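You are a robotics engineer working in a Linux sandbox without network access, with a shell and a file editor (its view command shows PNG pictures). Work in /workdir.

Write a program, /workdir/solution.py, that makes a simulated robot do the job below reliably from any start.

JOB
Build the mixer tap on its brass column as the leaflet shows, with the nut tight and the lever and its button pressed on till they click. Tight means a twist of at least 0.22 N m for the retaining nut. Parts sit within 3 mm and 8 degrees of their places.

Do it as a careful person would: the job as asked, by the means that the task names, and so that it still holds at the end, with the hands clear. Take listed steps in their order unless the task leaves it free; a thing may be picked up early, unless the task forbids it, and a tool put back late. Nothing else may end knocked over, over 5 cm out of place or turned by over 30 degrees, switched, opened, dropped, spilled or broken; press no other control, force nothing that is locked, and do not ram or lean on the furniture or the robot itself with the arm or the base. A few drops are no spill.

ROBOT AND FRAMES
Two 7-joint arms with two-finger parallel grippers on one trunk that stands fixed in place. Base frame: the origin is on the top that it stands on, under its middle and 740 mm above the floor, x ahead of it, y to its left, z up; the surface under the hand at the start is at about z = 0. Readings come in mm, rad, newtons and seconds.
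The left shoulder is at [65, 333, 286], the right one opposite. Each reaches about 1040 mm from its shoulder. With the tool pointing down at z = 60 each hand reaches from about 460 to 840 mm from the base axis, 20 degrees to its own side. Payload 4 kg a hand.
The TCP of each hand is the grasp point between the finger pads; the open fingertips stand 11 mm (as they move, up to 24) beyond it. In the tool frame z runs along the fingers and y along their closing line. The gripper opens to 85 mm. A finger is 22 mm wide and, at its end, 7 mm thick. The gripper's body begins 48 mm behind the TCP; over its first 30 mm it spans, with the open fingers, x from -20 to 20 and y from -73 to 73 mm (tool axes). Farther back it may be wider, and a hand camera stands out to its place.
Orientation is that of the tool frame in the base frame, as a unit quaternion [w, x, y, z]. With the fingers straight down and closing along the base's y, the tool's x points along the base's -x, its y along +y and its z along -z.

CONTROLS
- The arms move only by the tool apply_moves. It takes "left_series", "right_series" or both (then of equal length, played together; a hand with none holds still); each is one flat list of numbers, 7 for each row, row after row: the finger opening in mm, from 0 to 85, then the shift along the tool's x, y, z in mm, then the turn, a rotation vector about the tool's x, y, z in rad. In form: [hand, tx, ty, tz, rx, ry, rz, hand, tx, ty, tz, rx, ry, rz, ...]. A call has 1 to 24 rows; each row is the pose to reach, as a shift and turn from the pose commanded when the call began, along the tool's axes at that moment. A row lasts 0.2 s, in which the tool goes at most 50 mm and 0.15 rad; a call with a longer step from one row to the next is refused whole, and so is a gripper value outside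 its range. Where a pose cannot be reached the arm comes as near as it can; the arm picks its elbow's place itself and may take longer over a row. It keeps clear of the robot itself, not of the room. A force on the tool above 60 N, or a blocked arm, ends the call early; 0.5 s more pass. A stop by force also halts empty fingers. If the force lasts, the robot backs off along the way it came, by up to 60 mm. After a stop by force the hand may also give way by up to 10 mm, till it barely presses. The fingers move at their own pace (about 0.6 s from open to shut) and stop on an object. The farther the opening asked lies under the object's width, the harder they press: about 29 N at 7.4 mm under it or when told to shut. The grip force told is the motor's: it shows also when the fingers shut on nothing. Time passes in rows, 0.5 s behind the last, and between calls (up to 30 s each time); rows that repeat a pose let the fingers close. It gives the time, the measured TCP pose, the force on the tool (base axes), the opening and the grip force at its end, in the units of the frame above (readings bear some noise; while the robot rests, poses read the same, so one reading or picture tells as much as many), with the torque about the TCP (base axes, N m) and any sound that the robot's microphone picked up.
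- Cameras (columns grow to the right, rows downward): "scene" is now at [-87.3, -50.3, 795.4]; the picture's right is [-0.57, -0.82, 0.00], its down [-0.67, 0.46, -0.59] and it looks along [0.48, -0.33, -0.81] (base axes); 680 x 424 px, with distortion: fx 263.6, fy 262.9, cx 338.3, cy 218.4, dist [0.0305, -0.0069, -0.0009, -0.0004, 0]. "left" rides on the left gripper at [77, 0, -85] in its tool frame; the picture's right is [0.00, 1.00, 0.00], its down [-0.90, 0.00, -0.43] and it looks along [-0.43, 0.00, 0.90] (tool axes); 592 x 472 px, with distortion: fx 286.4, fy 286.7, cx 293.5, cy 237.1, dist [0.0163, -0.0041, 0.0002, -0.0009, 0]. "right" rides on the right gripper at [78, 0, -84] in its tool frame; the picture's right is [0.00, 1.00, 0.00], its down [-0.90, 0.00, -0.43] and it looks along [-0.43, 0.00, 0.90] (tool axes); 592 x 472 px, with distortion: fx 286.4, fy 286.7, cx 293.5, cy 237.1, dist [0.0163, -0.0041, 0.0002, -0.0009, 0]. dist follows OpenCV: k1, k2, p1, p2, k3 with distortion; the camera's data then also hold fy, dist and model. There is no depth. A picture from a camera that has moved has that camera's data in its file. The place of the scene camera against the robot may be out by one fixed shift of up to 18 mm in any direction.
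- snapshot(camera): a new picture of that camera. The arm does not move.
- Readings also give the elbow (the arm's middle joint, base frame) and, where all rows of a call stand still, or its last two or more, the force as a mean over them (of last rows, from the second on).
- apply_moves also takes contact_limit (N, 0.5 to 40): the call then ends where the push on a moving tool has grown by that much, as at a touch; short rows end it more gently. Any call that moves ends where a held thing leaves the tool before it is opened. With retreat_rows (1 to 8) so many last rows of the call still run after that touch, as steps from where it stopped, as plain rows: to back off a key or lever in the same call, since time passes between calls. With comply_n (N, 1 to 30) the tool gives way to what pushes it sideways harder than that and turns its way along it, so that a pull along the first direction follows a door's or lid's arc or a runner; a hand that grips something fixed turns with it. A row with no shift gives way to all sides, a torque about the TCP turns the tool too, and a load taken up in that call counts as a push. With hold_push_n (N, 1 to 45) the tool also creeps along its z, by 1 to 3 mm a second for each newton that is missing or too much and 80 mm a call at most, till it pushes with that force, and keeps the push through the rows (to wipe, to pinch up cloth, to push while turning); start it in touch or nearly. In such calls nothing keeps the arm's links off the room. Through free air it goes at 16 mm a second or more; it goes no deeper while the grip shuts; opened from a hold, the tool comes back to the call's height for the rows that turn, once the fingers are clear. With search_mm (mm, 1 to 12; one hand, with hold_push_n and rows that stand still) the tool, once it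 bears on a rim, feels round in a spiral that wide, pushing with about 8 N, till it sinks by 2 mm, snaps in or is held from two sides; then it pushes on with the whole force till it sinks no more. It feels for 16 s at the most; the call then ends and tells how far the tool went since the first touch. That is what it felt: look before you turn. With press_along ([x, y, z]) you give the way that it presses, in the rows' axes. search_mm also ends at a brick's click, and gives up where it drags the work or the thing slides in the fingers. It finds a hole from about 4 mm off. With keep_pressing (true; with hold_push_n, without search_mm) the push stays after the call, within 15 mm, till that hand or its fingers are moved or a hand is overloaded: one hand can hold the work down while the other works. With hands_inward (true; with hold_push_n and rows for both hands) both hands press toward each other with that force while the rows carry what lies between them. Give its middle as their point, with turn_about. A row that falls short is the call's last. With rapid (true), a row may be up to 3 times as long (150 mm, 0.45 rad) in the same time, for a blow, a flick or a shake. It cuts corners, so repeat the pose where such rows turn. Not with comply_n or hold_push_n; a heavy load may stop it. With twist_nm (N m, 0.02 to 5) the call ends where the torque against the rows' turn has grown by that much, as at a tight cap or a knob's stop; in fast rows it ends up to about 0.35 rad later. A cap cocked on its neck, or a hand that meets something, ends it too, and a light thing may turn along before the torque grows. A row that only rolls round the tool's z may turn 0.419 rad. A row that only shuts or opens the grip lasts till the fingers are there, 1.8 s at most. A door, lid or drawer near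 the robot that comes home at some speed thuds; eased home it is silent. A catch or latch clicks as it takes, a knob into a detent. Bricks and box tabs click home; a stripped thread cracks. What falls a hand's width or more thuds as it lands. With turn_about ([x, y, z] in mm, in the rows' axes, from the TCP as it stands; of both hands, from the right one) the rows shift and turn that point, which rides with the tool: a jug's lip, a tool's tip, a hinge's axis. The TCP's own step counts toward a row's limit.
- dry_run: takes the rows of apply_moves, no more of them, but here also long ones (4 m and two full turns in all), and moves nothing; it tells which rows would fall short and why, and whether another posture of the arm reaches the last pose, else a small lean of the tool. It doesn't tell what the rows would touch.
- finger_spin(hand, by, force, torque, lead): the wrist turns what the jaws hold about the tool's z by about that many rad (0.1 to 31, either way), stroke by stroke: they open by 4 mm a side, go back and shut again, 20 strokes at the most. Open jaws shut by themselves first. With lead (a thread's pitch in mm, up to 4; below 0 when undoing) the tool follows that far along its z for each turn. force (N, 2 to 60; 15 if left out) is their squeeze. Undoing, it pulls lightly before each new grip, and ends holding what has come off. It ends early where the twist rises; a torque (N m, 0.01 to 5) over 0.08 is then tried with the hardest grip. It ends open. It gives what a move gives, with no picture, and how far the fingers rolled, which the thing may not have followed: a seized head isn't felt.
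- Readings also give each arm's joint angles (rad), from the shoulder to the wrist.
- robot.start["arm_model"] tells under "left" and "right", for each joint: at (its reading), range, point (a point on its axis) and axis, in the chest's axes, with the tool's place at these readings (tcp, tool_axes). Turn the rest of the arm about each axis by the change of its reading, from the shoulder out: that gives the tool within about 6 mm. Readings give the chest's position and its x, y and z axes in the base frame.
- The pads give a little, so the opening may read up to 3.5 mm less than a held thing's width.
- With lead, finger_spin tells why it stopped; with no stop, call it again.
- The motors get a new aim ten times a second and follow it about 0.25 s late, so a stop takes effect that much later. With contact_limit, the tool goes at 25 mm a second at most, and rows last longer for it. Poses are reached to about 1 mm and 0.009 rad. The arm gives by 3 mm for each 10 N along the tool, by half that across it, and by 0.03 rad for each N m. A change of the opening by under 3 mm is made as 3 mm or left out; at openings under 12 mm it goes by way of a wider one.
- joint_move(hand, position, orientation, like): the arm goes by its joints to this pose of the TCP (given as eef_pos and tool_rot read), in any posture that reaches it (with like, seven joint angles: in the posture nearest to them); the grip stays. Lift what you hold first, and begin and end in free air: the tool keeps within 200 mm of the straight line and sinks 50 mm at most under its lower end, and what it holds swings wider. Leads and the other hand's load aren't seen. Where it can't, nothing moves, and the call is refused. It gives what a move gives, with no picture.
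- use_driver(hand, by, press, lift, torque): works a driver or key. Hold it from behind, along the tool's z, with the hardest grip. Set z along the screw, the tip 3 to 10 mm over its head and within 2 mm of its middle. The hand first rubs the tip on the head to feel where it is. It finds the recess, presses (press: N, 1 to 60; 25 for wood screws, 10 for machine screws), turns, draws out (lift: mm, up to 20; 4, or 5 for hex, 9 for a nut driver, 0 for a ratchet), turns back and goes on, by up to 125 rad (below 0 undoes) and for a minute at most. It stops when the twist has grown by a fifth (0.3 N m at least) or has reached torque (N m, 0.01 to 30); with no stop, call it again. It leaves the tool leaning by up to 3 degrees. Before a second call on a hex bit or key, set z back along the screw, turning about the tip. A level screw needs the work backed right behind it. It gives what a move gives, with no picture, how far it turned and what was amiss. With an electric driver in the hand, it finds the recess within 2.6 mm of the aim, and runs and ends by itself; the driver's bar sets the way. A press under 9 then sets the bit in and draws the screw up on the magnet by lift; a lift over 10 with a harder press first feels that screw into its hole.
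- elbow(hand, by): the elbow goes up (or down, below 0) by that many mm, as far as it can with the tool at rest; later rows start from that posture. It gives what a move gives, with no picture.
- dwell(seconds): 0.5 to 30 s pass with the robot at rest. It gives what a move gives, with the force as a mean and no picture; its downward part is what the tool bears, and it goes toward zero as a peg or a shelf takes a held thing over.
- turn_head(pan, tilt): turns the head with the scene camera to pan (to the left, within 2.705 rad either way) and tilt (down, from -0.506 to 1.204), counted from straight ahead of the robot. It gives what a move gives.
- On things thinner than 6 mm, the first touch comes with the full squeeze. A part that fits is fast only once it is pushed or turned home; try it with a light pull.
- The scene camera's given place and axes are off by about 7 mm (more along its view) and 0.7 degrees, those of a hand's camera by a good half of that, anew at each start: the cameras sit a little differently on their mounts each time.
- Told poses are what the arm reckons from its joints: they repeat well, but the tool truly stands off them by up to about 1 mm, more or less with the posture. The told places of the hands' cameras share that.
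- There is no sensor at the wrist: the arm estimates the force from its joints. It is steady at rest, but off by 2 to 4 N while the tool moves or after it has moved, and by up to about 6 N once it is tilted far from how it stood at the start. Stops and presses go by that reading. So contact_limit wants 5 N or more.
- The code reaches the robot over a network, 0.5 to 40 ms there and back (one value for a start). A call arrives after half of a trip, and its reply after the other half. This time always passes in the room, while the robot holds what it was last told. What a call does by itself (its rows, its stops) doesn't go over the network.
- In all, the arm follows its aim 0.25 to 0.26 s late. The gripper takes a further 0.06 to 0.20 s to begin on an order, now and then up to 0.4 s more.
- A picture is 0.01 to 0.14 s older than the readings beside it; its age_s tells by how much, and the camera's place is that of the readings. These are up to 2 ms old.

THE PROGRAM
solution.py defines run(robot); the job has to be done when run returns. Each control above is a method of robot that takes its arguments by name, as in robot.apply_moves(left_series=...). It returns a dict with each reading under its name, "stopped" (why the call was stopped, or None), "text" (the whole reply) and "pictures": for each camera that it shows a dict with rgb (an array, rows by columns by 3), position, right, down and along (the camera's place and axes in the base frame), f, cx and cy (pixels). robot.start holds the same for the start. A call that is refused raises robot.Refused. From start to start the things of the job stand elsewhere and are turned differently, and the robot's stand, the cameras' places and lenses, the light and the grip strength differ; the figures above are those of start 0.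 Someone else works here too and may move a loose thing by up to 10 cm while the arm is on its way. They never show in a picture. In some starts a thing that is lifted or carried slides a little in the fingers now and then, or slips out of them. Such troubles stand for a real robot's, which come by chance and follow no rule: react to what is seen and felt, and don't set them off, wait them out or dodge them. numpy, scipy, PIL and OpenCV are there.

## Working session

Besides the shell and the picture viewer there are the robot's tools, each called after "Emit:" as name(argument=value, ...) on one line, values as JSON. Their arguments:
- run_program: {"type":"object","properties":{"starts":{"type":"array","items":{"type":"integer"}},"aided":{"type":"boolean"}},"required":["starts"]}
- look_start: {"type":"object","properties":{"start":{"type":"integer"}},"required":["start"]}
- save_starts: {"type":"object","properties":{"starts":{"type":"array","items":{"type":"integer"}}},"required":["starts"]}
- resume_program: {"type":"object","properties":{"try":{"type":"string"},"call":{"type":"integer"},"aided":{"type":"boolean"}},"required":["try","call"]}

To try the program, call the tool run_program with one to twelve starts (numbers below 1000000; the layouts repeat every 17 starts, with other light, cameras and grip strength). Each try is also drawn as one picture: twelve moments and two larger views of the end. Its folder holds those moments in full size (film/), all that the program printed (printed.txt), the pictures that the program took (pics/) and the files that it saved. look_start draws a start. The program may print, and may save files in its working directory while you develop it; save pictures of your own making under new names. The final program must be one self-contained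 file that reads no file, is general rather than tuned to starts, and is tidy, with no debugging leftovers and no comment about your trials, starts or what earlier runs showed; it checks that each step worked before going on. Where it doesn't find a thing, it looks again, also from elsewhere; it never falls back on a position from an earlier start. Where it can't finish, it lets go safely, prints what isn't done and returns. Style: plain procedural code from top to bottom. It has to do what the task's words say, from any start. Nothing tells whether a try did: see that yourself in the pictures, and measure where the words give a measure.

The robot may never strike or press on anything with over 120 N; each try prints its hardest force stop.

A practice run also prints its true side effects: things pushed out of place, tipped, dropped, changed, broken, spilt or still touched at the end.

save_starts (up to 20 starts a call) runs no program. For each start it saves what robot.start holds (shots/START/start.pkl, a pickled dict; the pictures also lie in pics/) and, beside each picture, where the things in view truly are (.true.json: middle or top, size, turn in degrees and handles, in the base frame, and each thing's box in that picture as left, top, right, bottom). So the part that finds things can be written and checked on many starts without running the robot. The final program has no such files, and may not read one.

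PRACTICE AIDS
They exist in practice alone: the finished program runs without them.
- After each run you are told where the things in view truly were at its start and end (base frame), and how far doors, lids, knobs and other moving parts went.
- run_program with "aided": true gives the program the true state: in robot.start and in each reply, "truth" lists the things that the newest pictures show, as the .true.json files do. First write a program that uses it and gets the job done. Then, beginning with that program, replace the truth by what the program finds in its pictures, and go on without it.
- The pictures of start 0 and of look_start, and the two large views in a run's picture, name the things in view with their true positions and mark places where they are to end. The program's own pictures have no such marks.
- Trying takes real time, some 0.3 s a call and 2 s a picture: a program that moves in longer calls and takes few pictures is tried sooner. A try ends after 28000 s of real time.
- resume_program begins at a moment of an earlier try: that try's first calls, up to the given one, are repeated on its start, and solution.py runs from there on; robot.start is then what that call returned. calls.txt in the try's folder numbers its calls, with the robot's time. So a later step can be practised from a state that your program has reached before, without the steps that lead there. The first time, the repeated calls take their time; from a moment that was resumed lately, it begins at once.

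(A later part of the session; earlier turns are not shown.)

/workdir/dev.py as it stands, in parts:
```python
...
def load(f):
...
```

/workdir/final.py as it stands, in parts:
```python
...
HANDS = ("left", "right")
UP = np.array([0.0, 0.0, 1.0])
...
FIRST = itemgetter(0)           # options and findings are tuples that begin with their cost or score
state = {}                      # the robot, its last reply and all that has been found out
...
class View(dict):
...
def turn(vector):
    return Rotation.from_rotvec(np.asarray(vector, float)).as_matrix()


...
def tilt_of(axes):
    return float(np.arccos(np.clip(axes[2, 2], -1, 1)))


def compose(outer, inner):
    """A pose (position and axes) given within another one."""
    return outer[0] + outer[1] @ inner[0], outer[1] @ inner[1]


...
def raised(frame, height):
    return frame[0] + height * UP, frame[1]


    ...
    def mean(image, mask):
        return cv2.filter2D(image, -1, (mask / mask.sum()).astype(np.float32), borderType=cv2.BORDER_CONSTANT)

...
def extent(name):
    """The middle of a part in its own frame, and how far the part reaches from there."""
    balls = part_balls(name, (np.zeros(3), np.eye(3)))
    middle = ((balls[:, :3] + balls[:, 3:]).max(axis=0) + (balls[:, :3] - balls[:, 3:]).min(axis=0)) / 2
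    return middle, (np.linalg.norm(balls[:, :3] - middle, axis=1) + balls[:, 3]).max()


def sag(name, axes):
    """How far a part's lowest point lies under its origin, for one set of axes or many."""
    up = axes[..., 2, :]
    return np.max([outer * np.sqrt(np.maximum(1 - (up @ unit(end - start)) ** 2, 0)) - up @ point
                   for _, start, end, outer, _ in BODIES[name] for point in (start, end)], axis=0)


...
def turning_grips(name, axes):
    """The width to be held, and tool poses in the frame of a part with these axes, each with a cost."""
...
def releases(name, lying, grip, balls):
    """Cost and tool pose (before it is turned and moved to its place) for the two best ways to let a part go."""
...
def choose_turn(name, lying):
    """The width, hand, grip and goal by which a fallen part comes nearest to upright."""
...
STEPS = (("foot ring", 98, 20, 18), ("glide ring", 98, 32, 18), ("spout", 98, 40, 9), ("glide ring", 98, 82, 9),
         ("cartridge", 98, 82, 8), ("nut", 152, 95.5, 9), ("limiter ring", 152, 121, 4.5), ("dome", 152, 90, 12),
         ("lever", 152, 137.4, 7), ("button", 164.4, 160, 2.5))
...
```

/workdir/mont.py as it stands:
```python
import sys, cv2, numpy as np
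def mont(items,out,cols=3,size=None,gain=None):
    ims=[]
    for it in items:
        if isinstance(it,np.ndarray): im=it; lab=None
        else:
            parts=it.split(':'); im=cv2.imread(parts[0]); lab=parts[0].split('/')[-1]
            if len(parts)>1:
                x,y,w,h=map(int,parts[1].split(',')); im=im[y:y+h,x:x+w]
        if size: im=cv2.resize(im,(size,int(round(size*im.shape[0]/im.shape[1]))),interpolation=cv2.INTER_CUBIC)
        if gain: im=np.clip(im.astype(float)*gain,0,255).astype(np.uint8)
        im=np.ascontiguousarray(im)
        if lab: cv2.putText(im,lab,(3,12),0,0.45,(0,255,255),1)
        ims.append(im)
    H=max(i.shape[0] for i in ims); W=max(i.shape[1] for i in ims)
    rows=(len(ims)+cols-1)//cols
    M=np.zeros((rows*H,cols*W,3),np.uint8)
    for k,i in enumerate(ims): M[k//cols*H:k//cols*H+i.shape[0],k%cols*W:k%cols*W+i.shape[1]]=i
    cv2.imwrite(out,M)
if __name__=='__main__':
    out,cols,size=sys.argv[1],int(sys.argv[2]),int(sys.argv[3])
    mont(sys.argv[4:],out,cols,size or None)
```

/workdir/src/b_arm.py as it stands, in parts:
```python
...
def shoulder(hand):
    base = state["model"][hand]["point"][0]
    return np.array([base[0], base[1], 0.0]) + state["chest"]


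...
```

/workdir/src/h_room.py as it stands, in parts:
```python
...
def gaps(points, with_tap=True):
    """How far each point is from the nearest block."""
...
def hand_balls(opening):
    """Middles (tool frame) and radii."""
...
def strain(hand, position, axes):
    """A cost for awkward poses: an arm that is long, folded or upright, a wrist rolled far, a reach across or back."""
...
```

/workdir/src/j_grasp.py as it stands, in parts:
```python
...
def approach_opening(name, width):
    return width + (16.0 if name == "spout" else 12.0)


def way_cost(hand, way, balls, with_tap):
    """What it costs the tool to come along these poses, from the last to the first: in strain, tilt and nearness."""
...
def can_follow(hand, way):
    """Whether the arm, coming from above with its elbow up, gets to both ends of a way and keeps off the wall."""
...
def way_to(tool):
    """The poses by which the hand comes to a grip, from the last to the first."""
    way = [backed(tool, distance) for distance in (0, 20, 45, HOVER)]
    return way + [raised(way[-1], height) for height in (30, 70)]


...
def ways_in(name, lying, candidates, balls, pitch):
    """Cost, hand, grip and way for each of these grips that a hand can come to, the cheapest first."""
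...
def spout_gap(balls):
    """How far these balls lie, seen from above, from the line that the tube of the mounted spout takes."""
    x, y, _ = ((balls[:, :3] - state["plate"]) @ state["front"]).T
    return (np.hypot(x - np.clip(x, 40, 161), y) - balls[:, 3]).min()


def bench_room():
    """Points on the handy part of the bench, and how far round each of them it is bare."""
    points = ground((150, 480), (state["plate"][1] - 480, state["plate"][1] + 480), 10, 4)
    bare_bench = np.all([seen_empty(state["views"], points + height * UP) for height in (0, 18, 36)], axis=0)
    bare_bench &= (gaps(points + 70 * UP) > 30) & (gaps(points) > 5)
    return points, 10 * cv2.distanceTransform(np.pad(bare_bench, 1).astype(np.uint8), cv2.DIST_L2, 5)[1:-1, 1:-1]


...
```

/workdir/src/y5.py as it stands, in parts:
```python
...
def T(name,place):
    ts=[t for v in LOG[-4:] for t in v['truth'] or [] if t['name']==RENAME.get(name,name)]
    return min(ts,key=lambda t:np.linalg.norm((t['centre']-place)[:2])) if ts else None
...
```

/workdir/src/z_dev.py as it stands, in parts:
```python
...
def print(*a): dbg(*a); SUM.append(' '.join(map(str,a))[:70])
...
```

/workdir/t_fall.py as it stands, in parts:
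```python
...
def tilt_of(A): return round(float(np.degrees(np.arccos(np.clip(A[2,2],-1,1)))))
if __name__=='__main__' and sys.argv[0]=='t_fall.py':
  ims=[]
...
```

View /workdir/runs/044_start5004/film.png

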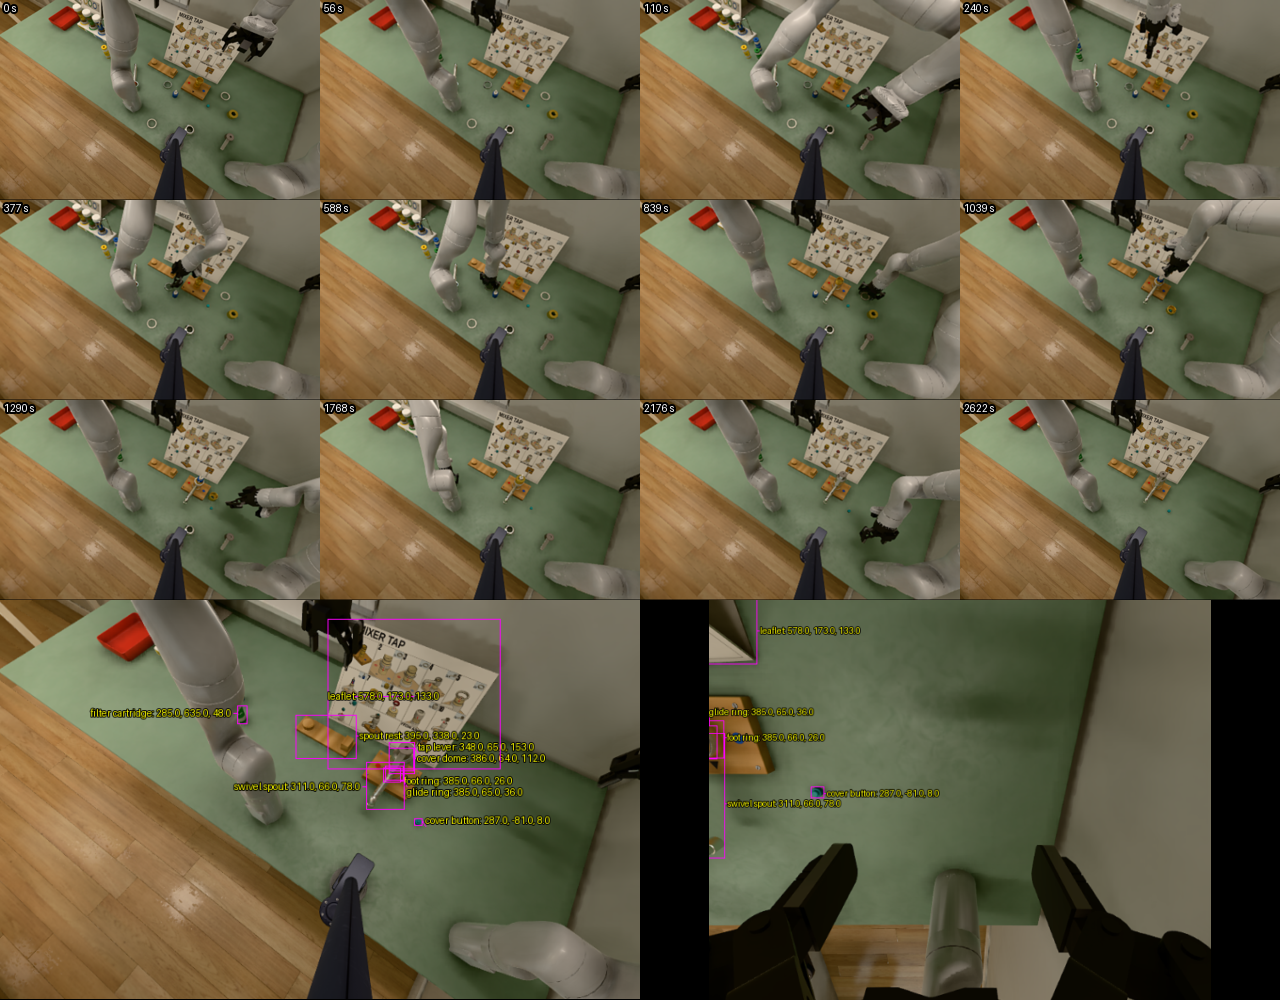

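```bash
cd /workdir && cat src/d_cam.py; sed -n 40,80p dev.py; python mont.py v/a.png 4 400 runs/044_start5004/pics/{1351,1354,1358,1362}_right.png:196,100,200,160
```

```text
# ---------------------------------------------------------------- cameras

CAMERA_PLACE, CAMERA_TILT = np.array([77.0, 0.0, -84.6]), 0.445     # of a hand's camera, in the tool frame


def as_view(camera, picture):
    """A picture with all that is needed to measure in it."""
    view = View(camera=camera, rgb=np.asarray(picture["rgb"]), dist=np.array(picture["dist"], float),
                told=(np.array(picture["position"], float),
                      np.column_stack([picture["right"], picture["down"], picture["along"]])),
                lens=np.array([[picture["f"], 0, picture["cx"]], [0, picture["fy"], picture["cy"]], [0, 0, 1.0]]))
    if camera in HANDS:
        view["tool"], view["width"] = pose(camera), state["reply"][camera + "_width"]
    note(view) #DBG
    return view


def look(camera):
    return as_view(camera, call("snapshot", camera=camera)["pictures"][camera])


def camera_pose(view, mount=None):
    """The told place and axes of the camera, corrected by how it sits on its mount."""
    mount = state["mount"][view["camera"]] if mount is None else mount
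    position, axes = view["told"]
    return position - state["offset"][view["camera"]] + axes @ mount[:3], axes @ turn(mount[3:])


def told_offset(views):
    """The steady shift between the told places of a hand's camera and the told poses of its tool."""
    slope = np.vstack([np.hstack([np.eye(3), view["told"][1]]) for view in views] + [0.02 * np.eye(6)])
    shifts = [view["told"][0] - view["tool"][0] - view["tool"][1] @ CAMERA_PLACE for view in views] + [np.zeros(6)]
    return np.linalg.lstsq(slope, np.concatenate(shifts), rcond=None)[0][:3]


def project(view, points, mount=None):
    """The pixels at which a view shows these points."""
    position, axes = camera_pose(view, mount)
    local = (np.asarray(points, float) - position) @ axes
    depth = np.maximum(local[..., 2], 1e-3)
    x, y = np.clip(local[..., 0] / depth, -2, 2), np.clip(local[..., 1] / depth, -2, 2)
    k1, k2, p1, p2 = view["dist"][:4]
    r2 = x * x + y * y
    gain = 1 + k1 * r2 + k2 * r2 * r2
    u = x * gain + 2 * p1 * x * y + p2 * (r2 + 2 * x * x)
    v = y * gain + 2 * p2 * x * y + p1 * (r2 + 2 * y * y)
    lens = view["lens"]
    return np.stack([lens[0, 0] * u + lens[0, 2], lens[1, 1] * v + lens[1, 2]], axis=-1)


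def sample(image, pixels):
    """The image's values between its pixels; zero outside it."""
    shape = pixels.shape[:-1]
    flat = pixels.reshape(-1, 2).astype(np.float32)
    padded = np.concatenate([flat, np.zeros((-len(flat) % 512, 2), np.float32)]).reshape(-1, 512, 2)
    values = cv2.remap(image, padded, None, cv2.INTER_LINEAR)
    return values.reshape((-1,) + image.shape[2:])[:len(flat)].reshape(shape + image.shape[2:])


def in_sight(view, points):
    """Which points lie inside the picture and are not behind the hand's own fingers."""
    position, axes = camera_pose(view)
    pixels = project(view, points)
    rows, columns = view["rgb"].shape[:2]
    u, v = pixels[..., 0], pixels[..., 1]
    inside = (u > 2) & (u < columns - 3) & (v > 2) & (v < rows - 3) & ((points - position) @ axes[:, 2] > 20)
    if view["camera"] in HANDS:
        tcp, tool = view["tool"]
        eye, local = (position - tcp) @ tool, (points - tcp) @ tool
        gap, tip = view["width"] / 2, fingertip(view["width"])
        for x in (12, 0, -12):
            part = (eye[0] - x) / np.maximum(eye[0] - local[..., 0], 1e-3)
            aside, depth = np.abs(eye[1] + part * (local[..., 1] - eye[1])), eye[2] + part * (local[..., 2] - eye[2])
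            finger = (aside > gap - 1.5) & (depth < tip + 2) & ((aside < gap + 11) | (depth < tip - 16))
            inside &= ~((part < 1) & (finger | (depth < -30)))
    return inside


def ground(x_range, y_range, pitch, height):
    """A level grid of points."""
    xs, ys = np.meshgrid(np.arange(*x_range, pitch), np.arange(*y_range, pitch), indexing="ij")
    return np.stack([xs, ys, np.full(xs.shape, float(height))], axis=-1)


def bench_colour(view, logs):
    """The commonest green on the bench in this view or, if it shows too little, in the camera's last one."""
    points = ground((-60, 560), (-1200, 800), 5, 0).reshape(-1, 3)
    seen = sample(cv2.blur(logs, (3, 3)), project(view, points[in_sight(view, points)]))
    red, blue = seen[:, 1], seen[:, 2]
    seen = seen[(red + blue < -0.16) & (red > -0.5) & (red < 0.15) & (blue > -0.6) & (blue < 0.05)]
    if len(seen) > 400:
        counts, reds, blues = np.histogram2d(seen[:, 1], seen[:, 2], 65, [[-0.5, 0.15], [-0.6, 0.05]])
        i, j = np.unravel_index(cv2.GaussianBlur(counts, (0, 0), 2).argmax(), counts.shape)
        common = np.hypot(seen[:, 1] - reds[i], seen[:, 2] - blues[j]) < 0.06
        state["bench"][view["camera"]] = np.median(seen[common], axis=0)
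    return state["bench"].get(view["camera"], np.float32([4.7, -0.17, -0.23]))


@lru_cache(2)
def colours(view):
    """Per pixel: brightness, redness and blueness, as logarithms against the green of the bench."""
    logs = np.log(cv2.GaussianBlur(view["rgb"].astype(np.float32), (0, 0), 0.7) + 6)
    logs = np.dstack([logs.mean(axis=2), logs[..., 0] - logs[..., 1], logs[..., 2] - logs[..., 1]])
    if "bench" not in view:
        view["bench"] = bench_colour(view, logs)
    return logs - view["bench"]


def peaks(score, spacing, least):
    """Indices of the local maxima above a least value, the best first."""
    tops = cv2.dilate(score, np.ones((2 * spacing + 1,) * 2, np.uint8))
    found = np.argwhere((score >= tops) & (score > least))
    return [tuple(index) for index in found[np.argsort(-score[tuple(found.T)])]]

            rows,vis=outline(x,eye); vis=vis&in_sight(v,p+rows[:,:3]@A.T)
            if not vis.any(): continue
            r=rows[vis]; px=project(v,p+r[:,:3]@A.T,m); n=left_of(px,project(v,p+(r[:,:3]+0.1*r[:,3:6])@A.T,m))
            o,s=find_edges(v,px,n,r[:,6:],reach); E.append((v,eye,vis,px+n*o[:,None],n,np.clip((s-0.04)/0.12,0,1)))
        def res(x):
            out=[]
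            for v,eye,vis,f,n,w in E:
                p,A,m=placed(x,v); r=outline(x,eye)[0][vis]
                out.append(w*np.sum((project(v,p+r[:,:3]@A.T,m)-f)*n,1))
            return np.concatenate(out+[(x-guess)/prior*0.3])
        s=least_squares(res,x,loss='cauchy',f_scale=max(0.4,reach/4),x_scale=prior,max_nfev=12); x=s.x
    r=s.fun[:-len(x)]
    return x,float(np.median(np.abs(r))),E

import os
CAL=pickle.load(open('/workdir/cal.pkl','rb'))
_cache={}
def layout(i):
    if i not in _cache: _cache[i]=load(RUNS[i])
    d=_cache[i]; fresh(); state['bench']={}; state.update(model=d['model'],chest=d['chest'])
    state['column']={}
    for h,(c,yaw,m) in CAL[i].items(): state['mount'][h]=m; state['column'][h]=c; state['front']=turn((yaw+np.pi)*UP); state['plate']=c
    state.update(built=[],top=98,held=None,parked={h:True for h in HANDS},leaflet=leaflet_block(state['plate']+[65,0,0],0,260))
    for v in d['log']: 
        if v['tag'] in('cal','survey'): colours(v)
    return d
def seen_truth(d,v,name):
    ts=[t for t in (v['truth'] or []) if t['name']==name] or d['truth'][name]
    return min(ts,key=lambda t:np.linalg.norm(project(v,np.array(t['centre']))-[293,190]))
def crop(v,c,r,size=300,gain=1):
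    px=project(v,np.array(c,float)); k=size/(2*r*286/np.linalg.norm(camera_pose(v)[0]-c)); M=np.array([[k,0,size/2-k*px[0]],[0,k,size/2-k*px[1]]])
    return cv2.warpAffine(np.clip(shades(v)[:,:,2::-1]*[100,120,100]*gain,0,255).astype(np.uint8),M,(size,size),flags=cv2.INTER_CUBIC)
def true_pose(t):
    n=t['name']; c=np.array(t['centre'],float); A=turn(np.radians(t['yaw']-90)*UP)
    if n=='swivel spout': A=A@turn([0,np.radians(t['tilt']),0]); return c-A@[73,0,39.5],A
    c[2]=t['foot_top_z'][0]
    if n=='tap lever': c=c-37*A[:,0]
    if n=='mixer cartridge': c=c-2*A[:,0]
    return c,A
NAMES={'foot ring': 'foot ring', 'glide ring': 'glide ring', 'swivel spout': 'spout', 'mixer cartridge': 'cartridge', 'retaining nut': 'nut', 'limiter ring': 'limiter ring', 'cover dome': 'dome', 'tap lever': 'lever', 'cover button': 'button'}
```

```bash
cd /workdir && cat src/j_fallen.py src/g_parts.py
```

```text
# ---------------------------------------------------------------- making out a part that may lie anyhow
# Here a part is a few round bodies, each with its tint, the two ends of its axis, and its outer and inner radius.

def sleeve(tint, low, high, outer, inner=-9):
    return tint, low * UP, high * UP, outer, inner


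def rod(start, end, radius):
    return GREY, np.array(start, float), np.array(end, float), radius, -9


BODIES = {
    "foot ring": [sleeve(GREY, 0, 12, 28, 22.7)],
    "glide ring": [sleeve(GREY, 0, 8, 28.2, 22.5)],
    "spout": [sleeve(GREY, 0, 42, 26.5, 22.7), rod((27, 0, 20), (162, 0, 71), 9), rod((161, 0, 30), (161, 0, 70), 10)],
    "cartridge": [sleeve(BLUE, 0, 35.5, 17.5), sleeve(GREY, 35.5, 46.5, 11.6), sleeve(GREY, 46.5, 70, 5)],
    "nut": [sleeve(BRASS, 0, 27, 25.5, 22), sleeve(BRASS, 27, 30, 25.5, 12.4)],
    "limiter ring": [sleeve(RED, 0, 9, 16.7, 12)],
    "dome": [sleeve(GREY, 0, 37, 29, 26.5), sleeve(GREY, 37, 43, 24.5, 18.4)],
    "lever": [sleeve(GREY, 0, 28, 21), rod((18, -4.5, 21.7), (94, -4.5, 33.4), 4.3),
              rod((18, 4.5, 21.7), (94, 4.5, 33.4), 4.3)],
    "button": [sleeve(TEAL, 0, 5, 5), sleeve(TEAL, 5, 14, 9)],
}
RINGS = ("foot ring", "glide ring", "limiter ring")     # these are alike from both sides


def extent(name):
    """The middle of a part in its own frame, and how far the part reaches from there."""
    balls = part_balls(name, (np.zeros(3), np.eye(3)))
    middle = ((balls[:, :3] + balls[:, 3:]).max(axis=0) + (balls[:, :3] - balls[:, 3:]).min(axis=0)) / 2
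    return middle, (np.linalg.norm(balls[:, :3] - middle, axis=1) + balls[:, 3]).max()


def sag(name, axes):
    """How far a part's lowest point lies under its origin, for one set of axes or many."""
    up = axes[..., 2, :]
    return np.max([outer * np.sqrt(np.maximum(1 - (up @ unit(end - start)) ** 2, 0)) - up @ point
                   for _, start, end, outer, _ in BODIES[name] for point in (start, end)], axis=0)


def covered(body, positions, axes, eye, rays, grown):
    """For each pose of a part and each ray from the eye: whether the ray meets this body, grown by so much."""
    _, start, end, outer, inner = body
    along, away = np.float32(axes @ unit(end - start)), np.float32(eye - positions - axes @ start)
    height = np.sum(away * along, axis=1, keepdims=True)
    away -= height * along
    climb, toward, distance = along @ rays.T + 1e-7, away @ rays.T, np.sum(away ** 2, axis=1, keepdims=True)
    flat = np.maximum(1 - climb ** 2, 1e-6)
    ends = (-grown - height) / climb, (float(np.linalg.norm(end - start)) + grown - height) / climb
    nearest = np.clip(-toward / flat, np.minimum(*ends), np.maximum(*ends))
    least, *others = (distance + far * (2 * toward + far * flat) for far in (nearest, *ends))
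    return (least < (outer + grown) ** 2) & (np.maximum(*others) > max(inner - grown, 0) ** 2)


def agreement(name, views, positions, axes, middle, span):
    """For each pose, up to 1: how well the part's colours fill its silhouette in the views, and end with it."""
    scores = []
    for view in views:
        eye, across = camera_pose(view)
        across = np.cross(unit(middle - eye), across[:, 0])
        across = np.array([unit(across), unit(np.cross(middle - eye, across))])
        points = middle + np.array(list(product(np.linspace(-span, span, 36), repeat=2))) @ across
        points = points[in_sight(view, points) & in_the_open(eye, points)]
        if len(points) < 300:
            continue
        rays = np.float32((points - eye) / np.linalg.norm(points - eye, axis=1, keepdims=True))
        tints = np.array([tinted(view, body[0], project(view, points)) for body in BODIES[name]])[:, None]
        inside, near = (np.array([covered(body, positions, axes, eye, rays, grown) for body in BODIES[name]])
                        for grown in (0, span / 9))
        within, beside = (np.sum((hits * tints).max(axis=0) * zone, axis=1) / (zone.sum(axis=1) + 8) for hits, zone
                          in ((inside, inside.any(axis=0)), (near, near.any(axis=0) & ~inside.any(axis=0))))
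        scores.append(within - beside)
    return np.mean(scores, axis=0) if scores else np.zeros(len(positions))


@lru_cache(12)
def tint_layers(view, tint):
    """Per pixel: its likeness to a tint, and how far its hue is from the bench's."""
    hue = shades(view)[..., :3] / shades(view)[..., :3].mean(axis=2, keepdims=True)
    return np.dstack([likeness(view, tint), np.linalg.norm(hue - 1, axis=2)]).astype(np.float32)


def tinted(view, tint, pixels):
    """From 0 to 1: how much of each pixel a thing of this tint fills."""
    like, strength = sample(tint_layers(view, tint), pixels).T
    usual = np.percentile(strength[like > 0.7], 65) if (like > 0.7).any() else 1.0
    return like * np.clip(2 * strength / usual - 0.5, 0, 1)


def best_pose(name, views, place, starts, spread=1.0):
    """Score, position and axes of the pose that agrees best with the views, bred from these axes near a place."""
    dice = np.random.default_rng(1)
    own_middle, reach = extent(name)
    axes = np.repeat(starts, -(-600 // len(starts)), axis=0)
    middles = place * [1, 1, 0] + dice.normal(0, (6 + reach / 4) * spread, (len(axes), 3)) * [1, 1, 0]
    lifts = np.maximum(dice.normal(-10, 15, len(axes)), 0) * spread
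    for step in np.geomspace(spread, 0.06, 11):
        positions = middles - axes @ own_middle
        positions[:, 2] = sag(name, axes) + lifts
        middle = np.median(positions + axes @ own_middle, axis=0)
        scores = agreement(name, views, positions, axes, middle, reach + 6 + 18 * step)
        scores -= 0.003 * lifts
        order = np.argsort(-scores)
        best = scores[order[0]], positions[order[0]], axes[order[0]]
        parents = np.repeat(order[:15], 10)
        sway = dice.normal(0, step, (len(parents), 6)) * (np.arange(len(parents)) % 10 > 0)[:, None]
        middles, lifts = middles[parents] + 5 * sway[:, :3], np.maximum(lifts[parents] + 4 * sway[:, 2], 0)
        axes = turn(sway[:, 3:] * min(7 / reach, 0.3)) @ axes[parents]
    return best


def resting(name, middle, yaw, tilt):
    """The pose of a part that lies on the bench with its middle over this place, tipped toward yaw."""
    axes = turn(yaw * UP) @ turn([0, tilt, 0])
    return (middle - axes @ extent(name)[0]) * [1, 1, 0] + sag(name, axes) * UP, axes


def button_pose(views, place):
    """Score and pose of the button. Its silhouette is too small to tell, so edges are fitted for each way it rests."""
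    fits = []
    for tilt, count in ((0, 1), (0.93, 12), (np.pi / 2, 12), (np.pi, 1)):
        for yaw in np.arange(count) * np.pi / 6:
            def placed(numbers, _):
                return (*resting("button", place + numbers * [1, 1, 0], yaw + numbers[2], tilt), None)

            numbers, met = fit(views, lambda eye: outline_of("button", eye), placed, np.zeros(3), (4, 2), [30, 30, 0.3])
            fits.append((met + 0.05 * (tilt == 0), placed(numbers, None)[:2]))
    dbg(' button', [(round(s, 2), round(tilt_of(f[1]), 1)) for s, f in sorted(fits, key=lambda each: -each[0])[:14:2]]) #DBG
    return max(fits, key=FIRST)


def top_shows(name, views, frame):
    """How well the views that face its top bear out this pose of a part; middling if none does."""
    facing = [view for view in views if unit(camera_pose(view)[0] - frame[0]) @ frame[1][:, 2] > 0.35]
    return measure(name, facing, *frame, [2, 2, 2, 0.01, 0.01, 0.1], (4, 2))[2] if facing else 0.55


def fallen_pose(name, views, place, expected):
    """Score and pose of a part that may lie anyhow near a place, perhaps with the expected axes."""
    tilts = [[(0, 0, 0)], [(np.pi / 2, 0, 0), (-np.pi / 2, 0, 0)], [(np.pi, 0, 0)]]
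    yaws = np.arange(36) * np.pi / 18
    found = [best_pose(name, views, place, [turn(yaw * UP) @ turn(tilt) for yaw, tilt in product(yaws, group)])
             for group in tilts]
    dbg(' poses', [(round(float(s), 2), round(tilt_of(a), 1)) for s, p, a in found]) #DBG
    score, position, axes = max(found, key=FIRST)
    middle, tilt = position + axes @ extent(name)[0], round(tilt_of(axes) / np.pi * 2) * np.pi / 2
    if name == "button" and score > 0.4:
        return button_pose(views, middle)
    on_bench = position[2] - sag(name, axes) < 8 and abs(tilt - tilt_of(axes)) < (0.2 if name in RINGS else 0.5)
    lying = (position, axes)
    if on_bench and name not in ("lever", "spout"):
        lying = resting(name, middle, bearing(axes[:, 2]), tilt)
    if name in ("nut", "dome"):
        ends = [lying, compose(lying, (PARTS[name]["height"] * UP, turn([0, np.pi, 0])))]
        lying = max(ends, key=lambda end: top_shows(name, views, end) + 0.2 * end[1][:2, 2] @ expected[:2, 2])
    return score, lying


def standing_pose(name, views, place):
    """The pose of the part if it stands near this place as it did at first, or None."""
    for _, position, axes in sightings(name, views[0], *[(middle - 170, middle + 170) for middle in place[:2]]):
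        if np.hypot(*(position + axes @ extent(name)[0] - place)[:2]) < extent(name)[1] + 15:
            position, axes, met = measure(name, views, position, axes, lying_freedom(name))
            dbg(' standing', name, np.round(position), round(met, 2)) #DBG
            if met > {"spout": 0.3, "button": 0.72}.get(name, 0.54):
                return position, axes
    return None


def tint_map(views, tint, points):
    """How much of a tint the views show round each point of a map; views from straight above count most."""
    total, weights = np.zeros(points.shape[:2]), np.full(points.shape[:2], 0.01)
    for view in views:
        eye, seen = camera_pose(view)[0], in_sight(view, points)
        weight = in_the_open(eye, points[seen]) * (eye[2] / np.linalg.norm(eye - points[seen], axis=1)) ** 8
        total[seen] += weight * sample(likeness(view, tint), project(view, points[seen]))
        weights[seen] += weight
    return cv2.GaussianBlur(total / weights, (0, 0), 2)


def blots(name):
    """Leads to a part that may have fallen: its colour where the first views showed none, or showed the part itself."""
    points = ground(*bench_area(), 4, 10)
    points[gaps(points) < 0] += PLATE_TOP * UP
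    before, now = (tint_map(views, PARTS[name]["tint"], points) for views in (state["first views"], state["views"]))
    before = cv2.dilate(before, np.ones((5, 5), np.uint8))
    for score, home, _ in leads(name, state["first views"]):
        before[np.linalg.norm(points - home, axis=2) < 60 * (score > 0.4)] = 0
    fresh = np.maximum(now - before, 0) * (gaps(points * [1, 1, 0] + 75 * UP) > 15) * (points[..., 0] > -40)
    fresh = cv2.GaussianBlur(fresh.astype(np.float32), (0, 0), extent(name)[1] / 12)
    return [(0.25 + 0.2 * fresh[index], points[index] * [1, 1, 0] - extent(name)[0] * [1, 1, 0], np.eye(3))
            for index in peaks(fresh, 10, 0.06)]


# ---------------------------------------------------------------- the parts
# A part's frame has its origin under the middle of its round body, z up its axis and x toward its tube, lug or handle.
# tint: the ranges of its redness, blueness and perhaps brightness
# face: the inner radius, outer radius and height of its top face
# grip: its width between the fingers, and how high over its underside the fingertips stay

GREY, BRASS, RED = ((0.1, 0.38), (-0.17, 0.3), (-0.75, 9)), ((0.11, 0.48), (-3, -0.06)), ((0.62, 3), (-1, 0.6))
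BLUE, TEAL = ((-3, 0.15), (0.38, 2)), ((-3, -0.13), (0.03, 0.6))
PARTS = {
    "foot ring": dict(tint=GREY, face=(22.7, 28, 11), radius=28.5, height=12, grip=(57, 1.5)),
    "glide ring": dict(tint=GREY, face=(22.5, 28, 7.5), radius=28, height=8, grip=(56, 1.5)),
    "spout": dict(tint=GREY, face=(22.7, 27.3, 42), radius=26.5, height=42, grip=(21, None)),
    "cartridge": dict(tint=BLUE, face=(0, 20, 22), radius=17.5, height=70, grip=(9, 49)),
    "nut": dict(tint=BRASS, face=(0, 25, 26), radius=25.5, height=30, grip=(51, 8)),
    "limiter ring": dict(tint=RED, face=(12, 16.5, 8), radius=16.5, height=9, grip=(33, 1.5)),
    "dome": dict(tint=GREY, face=(18.4, 26, 42), radius=29, height=43, grip=(58, 12)),
    "lever": dict(tint=GREY, face=(0, 20, 28), radius=21, height=28, grip=(42, 6)),
    "button": dict(tint=TEAL, face=(0, 9, 13), radius=9, height=15, grip=(18, 5)),
}
KEYED = ("spout", "cartridge", "lever")
LIGHTER, DARKER, GREYER, BLUER = (1, 0.5, 1, 2), (-1, -0.5, -1, -2), (0, 0, 0, 1), (0, 0, 0, 0, 1)
TUBE = np.array([[40, 0, 25.0], [140, 0, 63.0]])
SPOUT_TIP = 0.23                # how far the spout tips forward when it stands on the bench
HANDLE = np.array([[30, 0, 23.5], [88, 0, 32.5]])


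def outline_of(name, eye, keyed=True):
    """The edges of a part that can be seen from a place in its own frame."""
    if name == "foot ring":
        rows = [circle(22.7, 10.9, DARKER), circle(27.7, 11.3, LIGHTER)]
    elif name == "glide ring":
        rows = [circle(22.5, 7.2, DARKER), circle(28.3, 7.6, LIGHTER)]
    elif name == "spout":
        rows = [flanks(eye, *TUBE, 9, GREYER, 20)]
        if eye[2] > 42 + 0.5 * np.hypot(*eye[:2]):
            rows += [circle(22.5, 42, np.negative(GREYER)), circle(26.7, 42, GREYER)]
        else:
            rows += [drum(eye, 26, 0, 42, GREYER), flanks(eye, (161, 0, 31), (161, 0, 54), 10, GREYER, 8)]
    elif name == "cartridge":
        stem = [(4.3, -4.3, 69.6), (4.3, 4.3, 69.6), (-4.3, 4.3, 69.6), (-4.3, -4.3, 69.6)]
        lug = [(18, -3, 30), (21.4, -3, 30), (21.4, 3, 30), (18, 3, 30)]
        body, neck = drum(eye, 17.5, 0, 35.5, BLUER), drum(eye, 11.6, 35.5, 46.5, np.negative(BLUER))
        before_body = behind(neck[:, :3], 2 * neck[:, :3].mean(axis=0) - eye, 17, 0, 35.5)
        rows = [body[~behind(body[:, :3], eye, 13, 35, 47) & ~behind(body[:, :3], eye, 7, 35, 70)],
                neck[before_body & ~behind(neck[:, :3], eye, 7, 35, 70)]]
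        if keyed:
            lug = np.vstack([stroke(lug[i], lug[i + 1], LIGHTER, 5)[1:-1] for i in range(3)])
            rows += [lug[~behind(lug[:, :3], eye, 17, 0, 35)]]
            rows += [stroke(stem[i - 1], stem[i], LIGHTER, 5)[1:-1] for i in range(4)]
    elif name == "nut":
        rows = [circle(12.4, 29.4, (-1, -0.7, 0)), circle(25.5, 29.5, (1, 0.3, -0.3))]
    elif name == "limiter ring":
        rows = [circle(11.9, 7.8, (-1, 0.3, 0)), circle(16.9, 8, (1, -0.3, -0.2))]
    elif name == "dome":
        rows = [circle(18.4, 43, DARKER), circle(27.4, 38.9, LIGHTER)]
    elif name == "lever":
        rows = [circle(5.8, 28, DARKER, count=24), circle(20.5, 27.3, (1, 0, 1), count=36),
                stroke(HANDLE[0] - [0, 9.1, 0], HANDLE[1] - [0, 8.3, 0], (0.4, 0.2, 0.4, 2), 16),
                stroke(HANDLE[1] + [0, 8.3, 0], HANDLE[0] + [0, 9.1, 0], (0.4, 0.2, 0.4, 2), 16)]
    else:
        head, stub = drum(eye, 8.8, 5, 13.5, (-1, 0, 1)), drum(eye, 5, 0, 5, (-1, 0, 1))
        rows = [head[~behind(2 * head[:, :3] - eye, eye, 4.8, 0, 4.9)],
                stub[~behind(2 * stub[:, :3] - eye, eye, 9, 4.8, 13.7)]]
    return np.vstack(rows)


@lru_cache(3)
def likeness(view, tint):
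    """Per pixel, from 0 to 1: how well its colour matches a tint."""
    light, red, blue = colours(view).transpose(2, 0, 1)
    inside = [np.minimum(value - low, high - value) / blur + 0.5
              for value, (low, high), blur in zip((red, blue - 0.2 * light, light), tint, (0.08, 0.12, 0.3))]
    return np.clip(inside, 0, 1).prod(axis=0)


def spot(view, tint, face, x_range, y_range):
    """Scores (up to 1) and places of the round faces of this colour and size that the view shows."""
    inner, outer, height = face
    points = ground(x_range, y_range, 2.0, height)
    seen = in_sight(view, points)
    flat = sample(likeness(view, tint), project(view, points)) * seen
    x, y = np.meshgrid(*[np.arange(-40, 41, 2.0)] * 2, indexing="ij")
    radius, sector = np.hypot(x, y), np.floor(np.arctan2(y, x) / np.pi * 2 + 0.5) % 4

    def mean(image, mask):
        return cv2.filter2D(image, -1, (mask / mask.sum()).astype(np.float32), borderType=cv2.BORDER_CONSTANT)

    band = (radius >= inner) & (radius <= outer)
    arcs = np.array([mean(flat, band & (sector == k)) for k in range(4)])
    beside = mean(flat, (radius > outer + 4) & (radius < outer + 11))
    if inner:
        beside = np.maximum(beside, mean(flat, radius < inner - 3))
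    score = (arcs.mean(axis=0) + arcs.min(axis=0)) / 2 - beside
    score *= mean(seen.astype(np.float32), radius < outer + 6) > 0.9
    return [(float(score[index]), points[index] * [1, 1, 0]) for index in peaks(score, 8, 0.15)[:8]]
```

View /workdir/v/a.png

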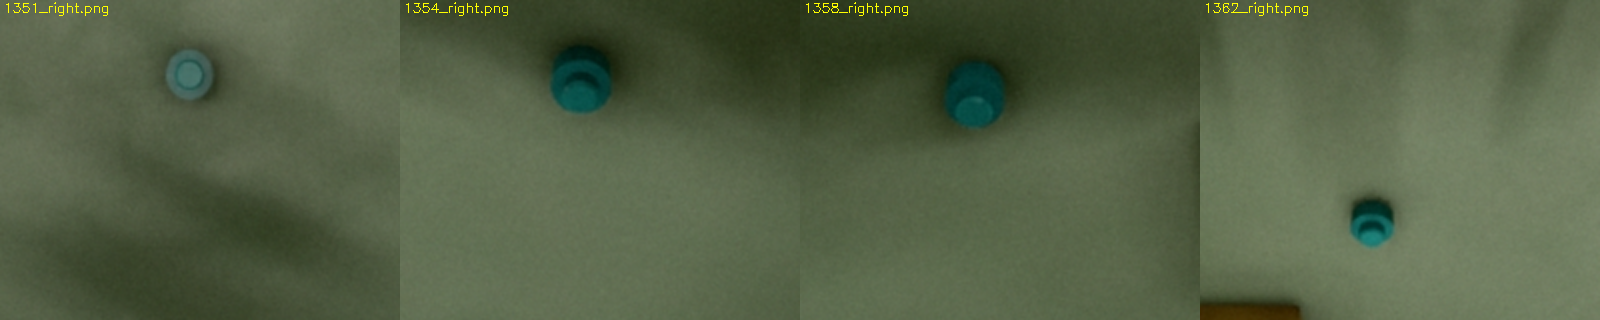

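```bash
cd /workdir && sed -n '80,140p' dev.py; cat t_turn.py | head -40
```

```text
def dbg(*a): print(*a)
def trace(*a): pass
def note(*a): pass
def tag(*a): pass
def run_data(r):
    f=glob.glob(f'/workdir/runs/{r}*/data.pkl')[0]; d=load(f); state['bench']={}
    state.update({k:d[k] for k in('mount','column','front','plate','leaflet')}); state.update(built=[],top=98,held=None,parked={h:True for h in HANDS},doubts=[]); state['poor eyes']=[]; state['bad grips']=[]
    for v in d['log']:
        if v['tag'] in('cal',''): colours(v)
    fresh(); state['mount']=dict(d['mount'])
    if d.get('offset'): state['offset']=d['offset']
    else: recal(d,f)
    return d
def recal(d,f):
    g=f.replace('data.pkl','recal.pkl')
    if not os.path.exists(g):
        out={}
        for h in d['column']:
            V=[v for v in d['log'] if v['camera']==h and v['tag']=='cal']; state['offset'][h]=told_offset(V)
            out[h]=(state['offset'][h],)+fit_plate(V,d['column'][h]-state['offset'][h]*[1,1,0],bearing(-state['front'][:,0]),d['mount'][h])
        pickle.dump(out,open(g,'wb'))
    for h,(e,c,yaw,m,met) in pickle.load(open(g,'rb')).items(): state['offset'][h]=e; state['column'][h]=c; state['mount'][h]=m
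PLATE={}
def plate_true(start):
    if not PLATE:
        for i in range(17):
            c=np.mean([x[0] for x in CAL[i].values()],0); PLATE[i]=np.array([round((c[0]-35)/50)*50+35,round((c[1]-15)/50)*50+15,0.])
    return PLATE[start%17]
def shot(s):
    r=pickle.load(open(f'/workdir/shots/{s}/start.pkl','rb')); fresh(); state['bench']={}; state['reply']=r
    return [as_view(c,p) for c,p in r['pictures'].items()]
def all_runs(first=8):
    """yields (label, data) with state set up"""
    for i in range(17):
        if first>9: break
        d=layout(i); state['doubts']=[]; state['views']=[v for v in d['log'] if v['camera'] in CAL[i]]
        state['leaflet']=find_leaflet([v for v in state['views'] if v['tag'] in('cal','survey')])
        d['views']=state['views']; yield f'L{i}',d
        _cache.pop(i)
    for f in sorted(glob.glob('/workdir/runs/0*/data.pkl')):
        r=f.split('/')[3]
        if int(r[:3])<max(first,23): continue
        d=run_data(r)
        if not d['column']: continue
        d['views']=[v for v in d['log'] if v['camera'] in d['column']]; yield r[1:3]+'_'+r.split('start')[1],d
def lk_crop(d,i,n,size=220):
    v=d['log'][i]; eye=camera_pose(v)[0]; t=min([t for t in v['truth'] if NAMES.get(t['name'])==n],key=lambda t:np.hypot(*(t['centre']-eye)[:2])); c=np.array(t['centre'])
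    R={'lever':65,'spout':115,'button':25,'cartridge':38,'limiter ring':30}.get(n,45)
    im=crop(v,c,R,size); px=project(v,c); r=R*286/np.linalg.norm(eye-c); k=size/(2*r); M=np.array([[k,0,size/2-k*px[0]],[0,k,size/2-k*px[1]]])
    return np.vstack([im,cv2.cvtColor((cv2.warpAffine(likeness(v,PARTS[n]['tint']),M,(size,size))*255).astype(np.uint8),8)])
def get(lab):
    return layout(int(lab[1:])) if lab[0]=='L' else run_data('0%s_start%s'%tuple(lab.split('_')))
exec(open('dev.py').read())
d=get('37_1007'); L=d['log']; state['views']=[v for v in L if v['tag']==''][3:]
for name,tilt,place in (('button',(0,np.pi,0),(373,-264,0)),('button',(0,np.pi/2,0),(373,-264,0)),('lever',(0,np.pi-0.07,0),(447,-230,0)),('lever',(np.pi/2,0,0),(447,-230,0)),('cartridge',(0,np.pi/2,0),(205,-80,0)),('glide ring',(0,np.pi/2,0),(203,57,0)),('nut',(0,np.pi,0),(269,-332,0)),('dome',(0,np.pi/2,0),(312,-168,0)),('spout',(np.pi/2,0,0),(200,200,0))):
  for yaw in (0.3,2.5):
    A=turn(yaw*UP)@turn(tilt); p=np.array(place,float)-A@extent(name)[0]; p[2]=sag(name,A); t0=time.time()
    try:
        w,hand,grip,goal=choose_turn(name,(p,A)); lying=(p,A)
        print(name,hand,'from', round(tilt_of(lying[1]), 2), 'to', round(tilt_of(goal[1]), 2), 'leans', round(tilt_of(-compose(lying, grip)[1]), 2), round(tilt_of(-compose(goal, grip)[1]), 2), np.round(goal[0]),'drop',round(goal[0][2]-sag(name,goal[1]),1),round(time.time()-t0,1))
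    except Trouble as e: print(name,e)
```

```bash
cd /workdir && cat > t_cover.py <<'E'
exec(open('dev.py').read())
import random
def dbg(*a): pass
def seen_empty(views,points): return (points[...,0]>-60)&(points[...,0]<640)
ORDER=[s[0] for s in STEPS]
def setup(key,name):
    f=glob.glob('/workdir/runs/0%s_start%s/data.pkl'%tuple(key.split('_')))[0]; d=pickle.load(open(f,'rb'))
    state.update({k:d[k] for k in('mount','column','front','plate','leaflet','model','chest')}); state.update(held=None,parked={h:True for h in HANDS},doubts=[],views=[]); state['poor eyes']=[]; state['bad grips']=[]
def for_part(name):
    i=ORDER.index(name); state['built']=ORDER[:i]; state['top']=STEPS[i][1]
CASES=[('button',(0,np.pi,0)),('button',(0,np.pi/2,0)),('button',(0,0.93,0)),('lever',(0,np.pi-0.07,0)),('lever',(np.pi/2,0,0)),('cartridge',(0,np.pi/2,0)),('nut',(0,np.pi,0)),('nut',(0,np.pi/2,0)),('dome',(0,np.pi/2,0)),('dome',(0,np.pi,0)),('limiter ring',(0,np.pi/2,0))]
def lying_at(name,tilt,place,yaw):
    A=turn(yaw*UP)@turn(tilt); p=np.array(place,float)-A@extent(name)[0]; p[2]=sag(name,A); return p,A
def try_one(name,tilt,place,yaw,loud=True):
    for_part(name); lying=lying_at(name,tilt,place,yaw); t0=time.time()
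    try:
        w,hand,grip,goal=choose_turn(name,lying)
        if loud: print(name,np.round(place[:2]),hand,'from', round(tilt_of(lying[1]), 2), 'to', round(tilt_of(goal[1]), 2), 'leans', round(tilt_of(-compose(lying, grip)[1]), 2), round(tilt_of(-compose(goal, grip)[1]), 2), np.round(goal[0]),round(time.time()-t0,1))
        return tilt_of(lying[1]),tilt_of(goal[1]),time.time()-t0
    except Trouble as e:
        print(name,np.round(tilt,1),np.round(place[:2]),round(yaw,1),'NONE',round(time.time()-t0,1))
if __name__=='__main__':
    if sys.argv[1]=='one':
        setup('43_3015','button'); try_one('button',(0,np.pi,0),(287,-81,0),0.)
    else:
        rng=np.random.default_rng(int(sys.argv[2])); n=bad=still=0; T=[]
        for key in sys.argv[1].split(','):
            setup(key,None); print('==',key,np.round(state['plate']),list(state['column']))
            for name,tilt in CASES*int(sys.argv[3]):
                for_part(name)
                while True:
                    place=np.array([rng.uniform(130,480),state['plate'][1]+rng.uniform(-380,330),0])
                    if gaps(place[None]+10*UP)[0]>45+extent(name)[1] and spout_gap(np.array([[*place,0]]))>60: break
                yaw=rng.uniform(0,6.28); r=try_one(name,tilt,place,yaw,False); n+=1
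                if r is None: bad+=1
                else:
                    T.append(r[2])
                    if abs(r[0]-r[1])<0.1: still+=1; print(name,np.round(tilt,1),np.round(place[:2]),round(yaw,1),'still')
        print(n,'none',bad,'still',still,'time',np.mean(T),np.max(T))
E
export OMP_NUM_THREADS=1; python t_cover.py one; for f in runs/041*/log.txt; do grep -H "^cal" $f | tail -1; done; time python t_cover.py 43_3015 1 2
```

```text
button [0.  3.1 0. ] [287 -81] 0.0 NONE 4.8
runs/041_start1006/log.txt:calls 529 pics 105 q3 0.918 t 1028.8 real 1296 cpu 115 MB 333
runs/041_start1019/log.txt:calls 400 pics 67 q3 0.496 t 766.3 real 951 cpu 65 MB 254
runs/041_start2000/log.txt:calls 563 pics 101 q3 0.628 t 1056.5 real 1201 cpu 85 MB 320
runs/041_start2001/log.txt:calls 408 pics 67 q3 0.785 t 766.2 real 998 cpu 65 MB 257
runs/041_start2002/log.txt:calls 498 pics 99 q3 0.677 t 932.8 real 1152 cpu 103 MB 306
runs/041_start2003/log.txt:calls 389 pics 71 q3 0.536 t 743.0 real 924 cpu 65 MB 272
runs/041_start2004/log.txt:calls 405 pics 72 q3 1.108 t 753.0 real 928 cpu 62 MB 278
runs/041_start2005/log.txt:calls 414 pics 70 q3 1.114 t 776.2 real 976 cpu 72 MB 267
runs/041_start2006/log.txt:calls 427 pics 70 q3 1.04 t 823.9 real 1091 cpu 62 MB 264
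runs/041_start2007/log.txt:calls 418 pics 66 q3 0.902 t 761.5 real 957 cpu 59 MB 265
runs/041_start2008/log.txt:calls 395 pics 67 q3 1.546 t 762.2 real 962 cpu 69 MB 267
runs/041_start2009/log.txt:calls 395 pics 72 q3 1.695 t 733.0 real 932 cpu 63 MB 256
== 43_3015 [385.  65.   0.] ['left', 'right']
button [0.  3.1 0. ] [ 405. -179.] 5.0 NONE 4.9
button [0.  1.6 0. ] [ 197. -257.] 5.4 still
22 none 1 still 1 time 2.871577489943731 7.92207670211792
real	1m5.726s
user	1m5.655s
sys	0m0.060s
```

```bash
cd /workdir && cat > t_cov2.py <<'E'
__name__='x'
exec(open('t_cover.py').read())
setup('43_3015','button'); name='button'; for_part(name); lying=lying_at(name,(0,np.pi,0),(287,-81,0),0.)
width, candidates = turning_grips(name, lying[1]); balls = hand_balls(approach_opening(name, width))
points, room = bench_room()
spots = [(max(extent(name)[1] + 50 - spare, 0) / 8, place * [1, 1, 0])
             for place, spare in zip(points[::5, ::5].reshape(-1, 3), room[::5, ::5].ravel())
             if spout_gap(np.array([[*place, 0]])) > extent(name)[1] + 45 or name == "spout"]
print(len(spots),sum(s[0]==0 for s in spots)); spots = sorted(spots, key=FIRST)[:30]; print(np.array([s[1][:2] for s in spots]).T)
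options = [(cost + more, hand, grip, way, tool) for cost, hand, grip, way in ways_in(name, lying, candidates, balls, 6) for more, tool in releases(name, lying, grip, balls)]
print(len(options))
ok=[(cost, hand, grip, tool) for cost, hand, grip, way, tool in sorted(options, key=FIRST) if can_follow(hand, [way[0], raised(way[3], 110)])]
print(len(ok))
for cost,hand,grip,tool in ok[:20:4]:
    ends = [(cost + more + abs(np.hypot(*(place - shoulder(hand))[:2]) - 380) / 80, compose((place, turn(yaw * UP)), tool)) for (more, place), yaw in product(spots, np.arange(12) * np.pi / 6)]
    ends.sort(key=lambda each: each[0] + strain(hand, *each[1]) + strain(hand, *raised(each[1], 200)))
    print(round(cost,1),hand,'lean',round(tilt_of(-tool[1]),2),tool[1][:,0],[(round(strain(hand,*e),1),round(way_cost(hand,way_to(e),balls,True),1),can_follow(hand,[e,raised(e,200)])) for _,e in ends[:60:8]])
E
export OMP_NUM_THREADS=1; python t_cov2.py
```

```text
132 64
[[ 200.    200.    200.    200.    200.    200.    200.    200.    200.    200.    200.    200.    200.    200.    250.    250.    250.    250.    250.    250.    250.    250.    250.    250.
   250.    250.    250.    250.    300.    300.  ]
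 [-364.72 -314.72 -264.72 -214.72 -164.72 -114.72  -64.72  185.28  235.28  285.28  335.28  385.28  435.28  485.28 -364.72 -314.72 -264.72 -214.72 -164.72 -114.72  -64.72  185.28  235.28  285.28
   335.28  385.28  435.28  485.28 -364.72 -314.72]]
1496
1330
22.3 right lean 1.08 [0.47 0.   0.88] [(0.3, 4.8, False), (0.5, inf, False), (1.1, inf, False), (1.2, 9.1, False), (np.float64(1.2), inf, False), (1.4, inf, False), (np.float64(1.5), inf, False), (2.4, inf, False)]
22.4 right lean 1.08 [0.47 0.   0.88] [(0.3, 4.8, False), (0.5, inf, False), (1.1, inf, False), (1.2, 9.1, False), (np.float64(1.2), inf, False), (1.4, inf, False), (np.float64(1.5), inf, False), (2.4, inf, False)]
22.5 right lean 1.08 [0.47 0.   0.88] [(0.3, 4.8, False), (0.5, inf, False), (1.1, inf, False), (1.2, 9.1, False), (np.float64(1.2), inf, False), (1.4, inf, False), (np.float64(1.5), inf, False), (2.4, inf, False)]
22.6 right lean 1.08 [0.47 0.   0.88] [(0.3, 4.8, False), (0.5, inf, False), (1.1, inf, False), (1.2, 9.1, False), (np.float64(1.2), inf, False), (1.4, inf, False), (np.float64(1.5), inf, False), (2.4, inf, False)]
22.7 right lean 1.18 [0.38 0.   0.92] [(0.3, 5.2, False), (0.7, inf, False), (1.2, inf, False), (np.float64(1.3), inf, False), (np.float64(1.5), inf, np.True_), (1.5, inf, False), (np.float64(1.5), inf, False), (2.2, inf, False)]
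```

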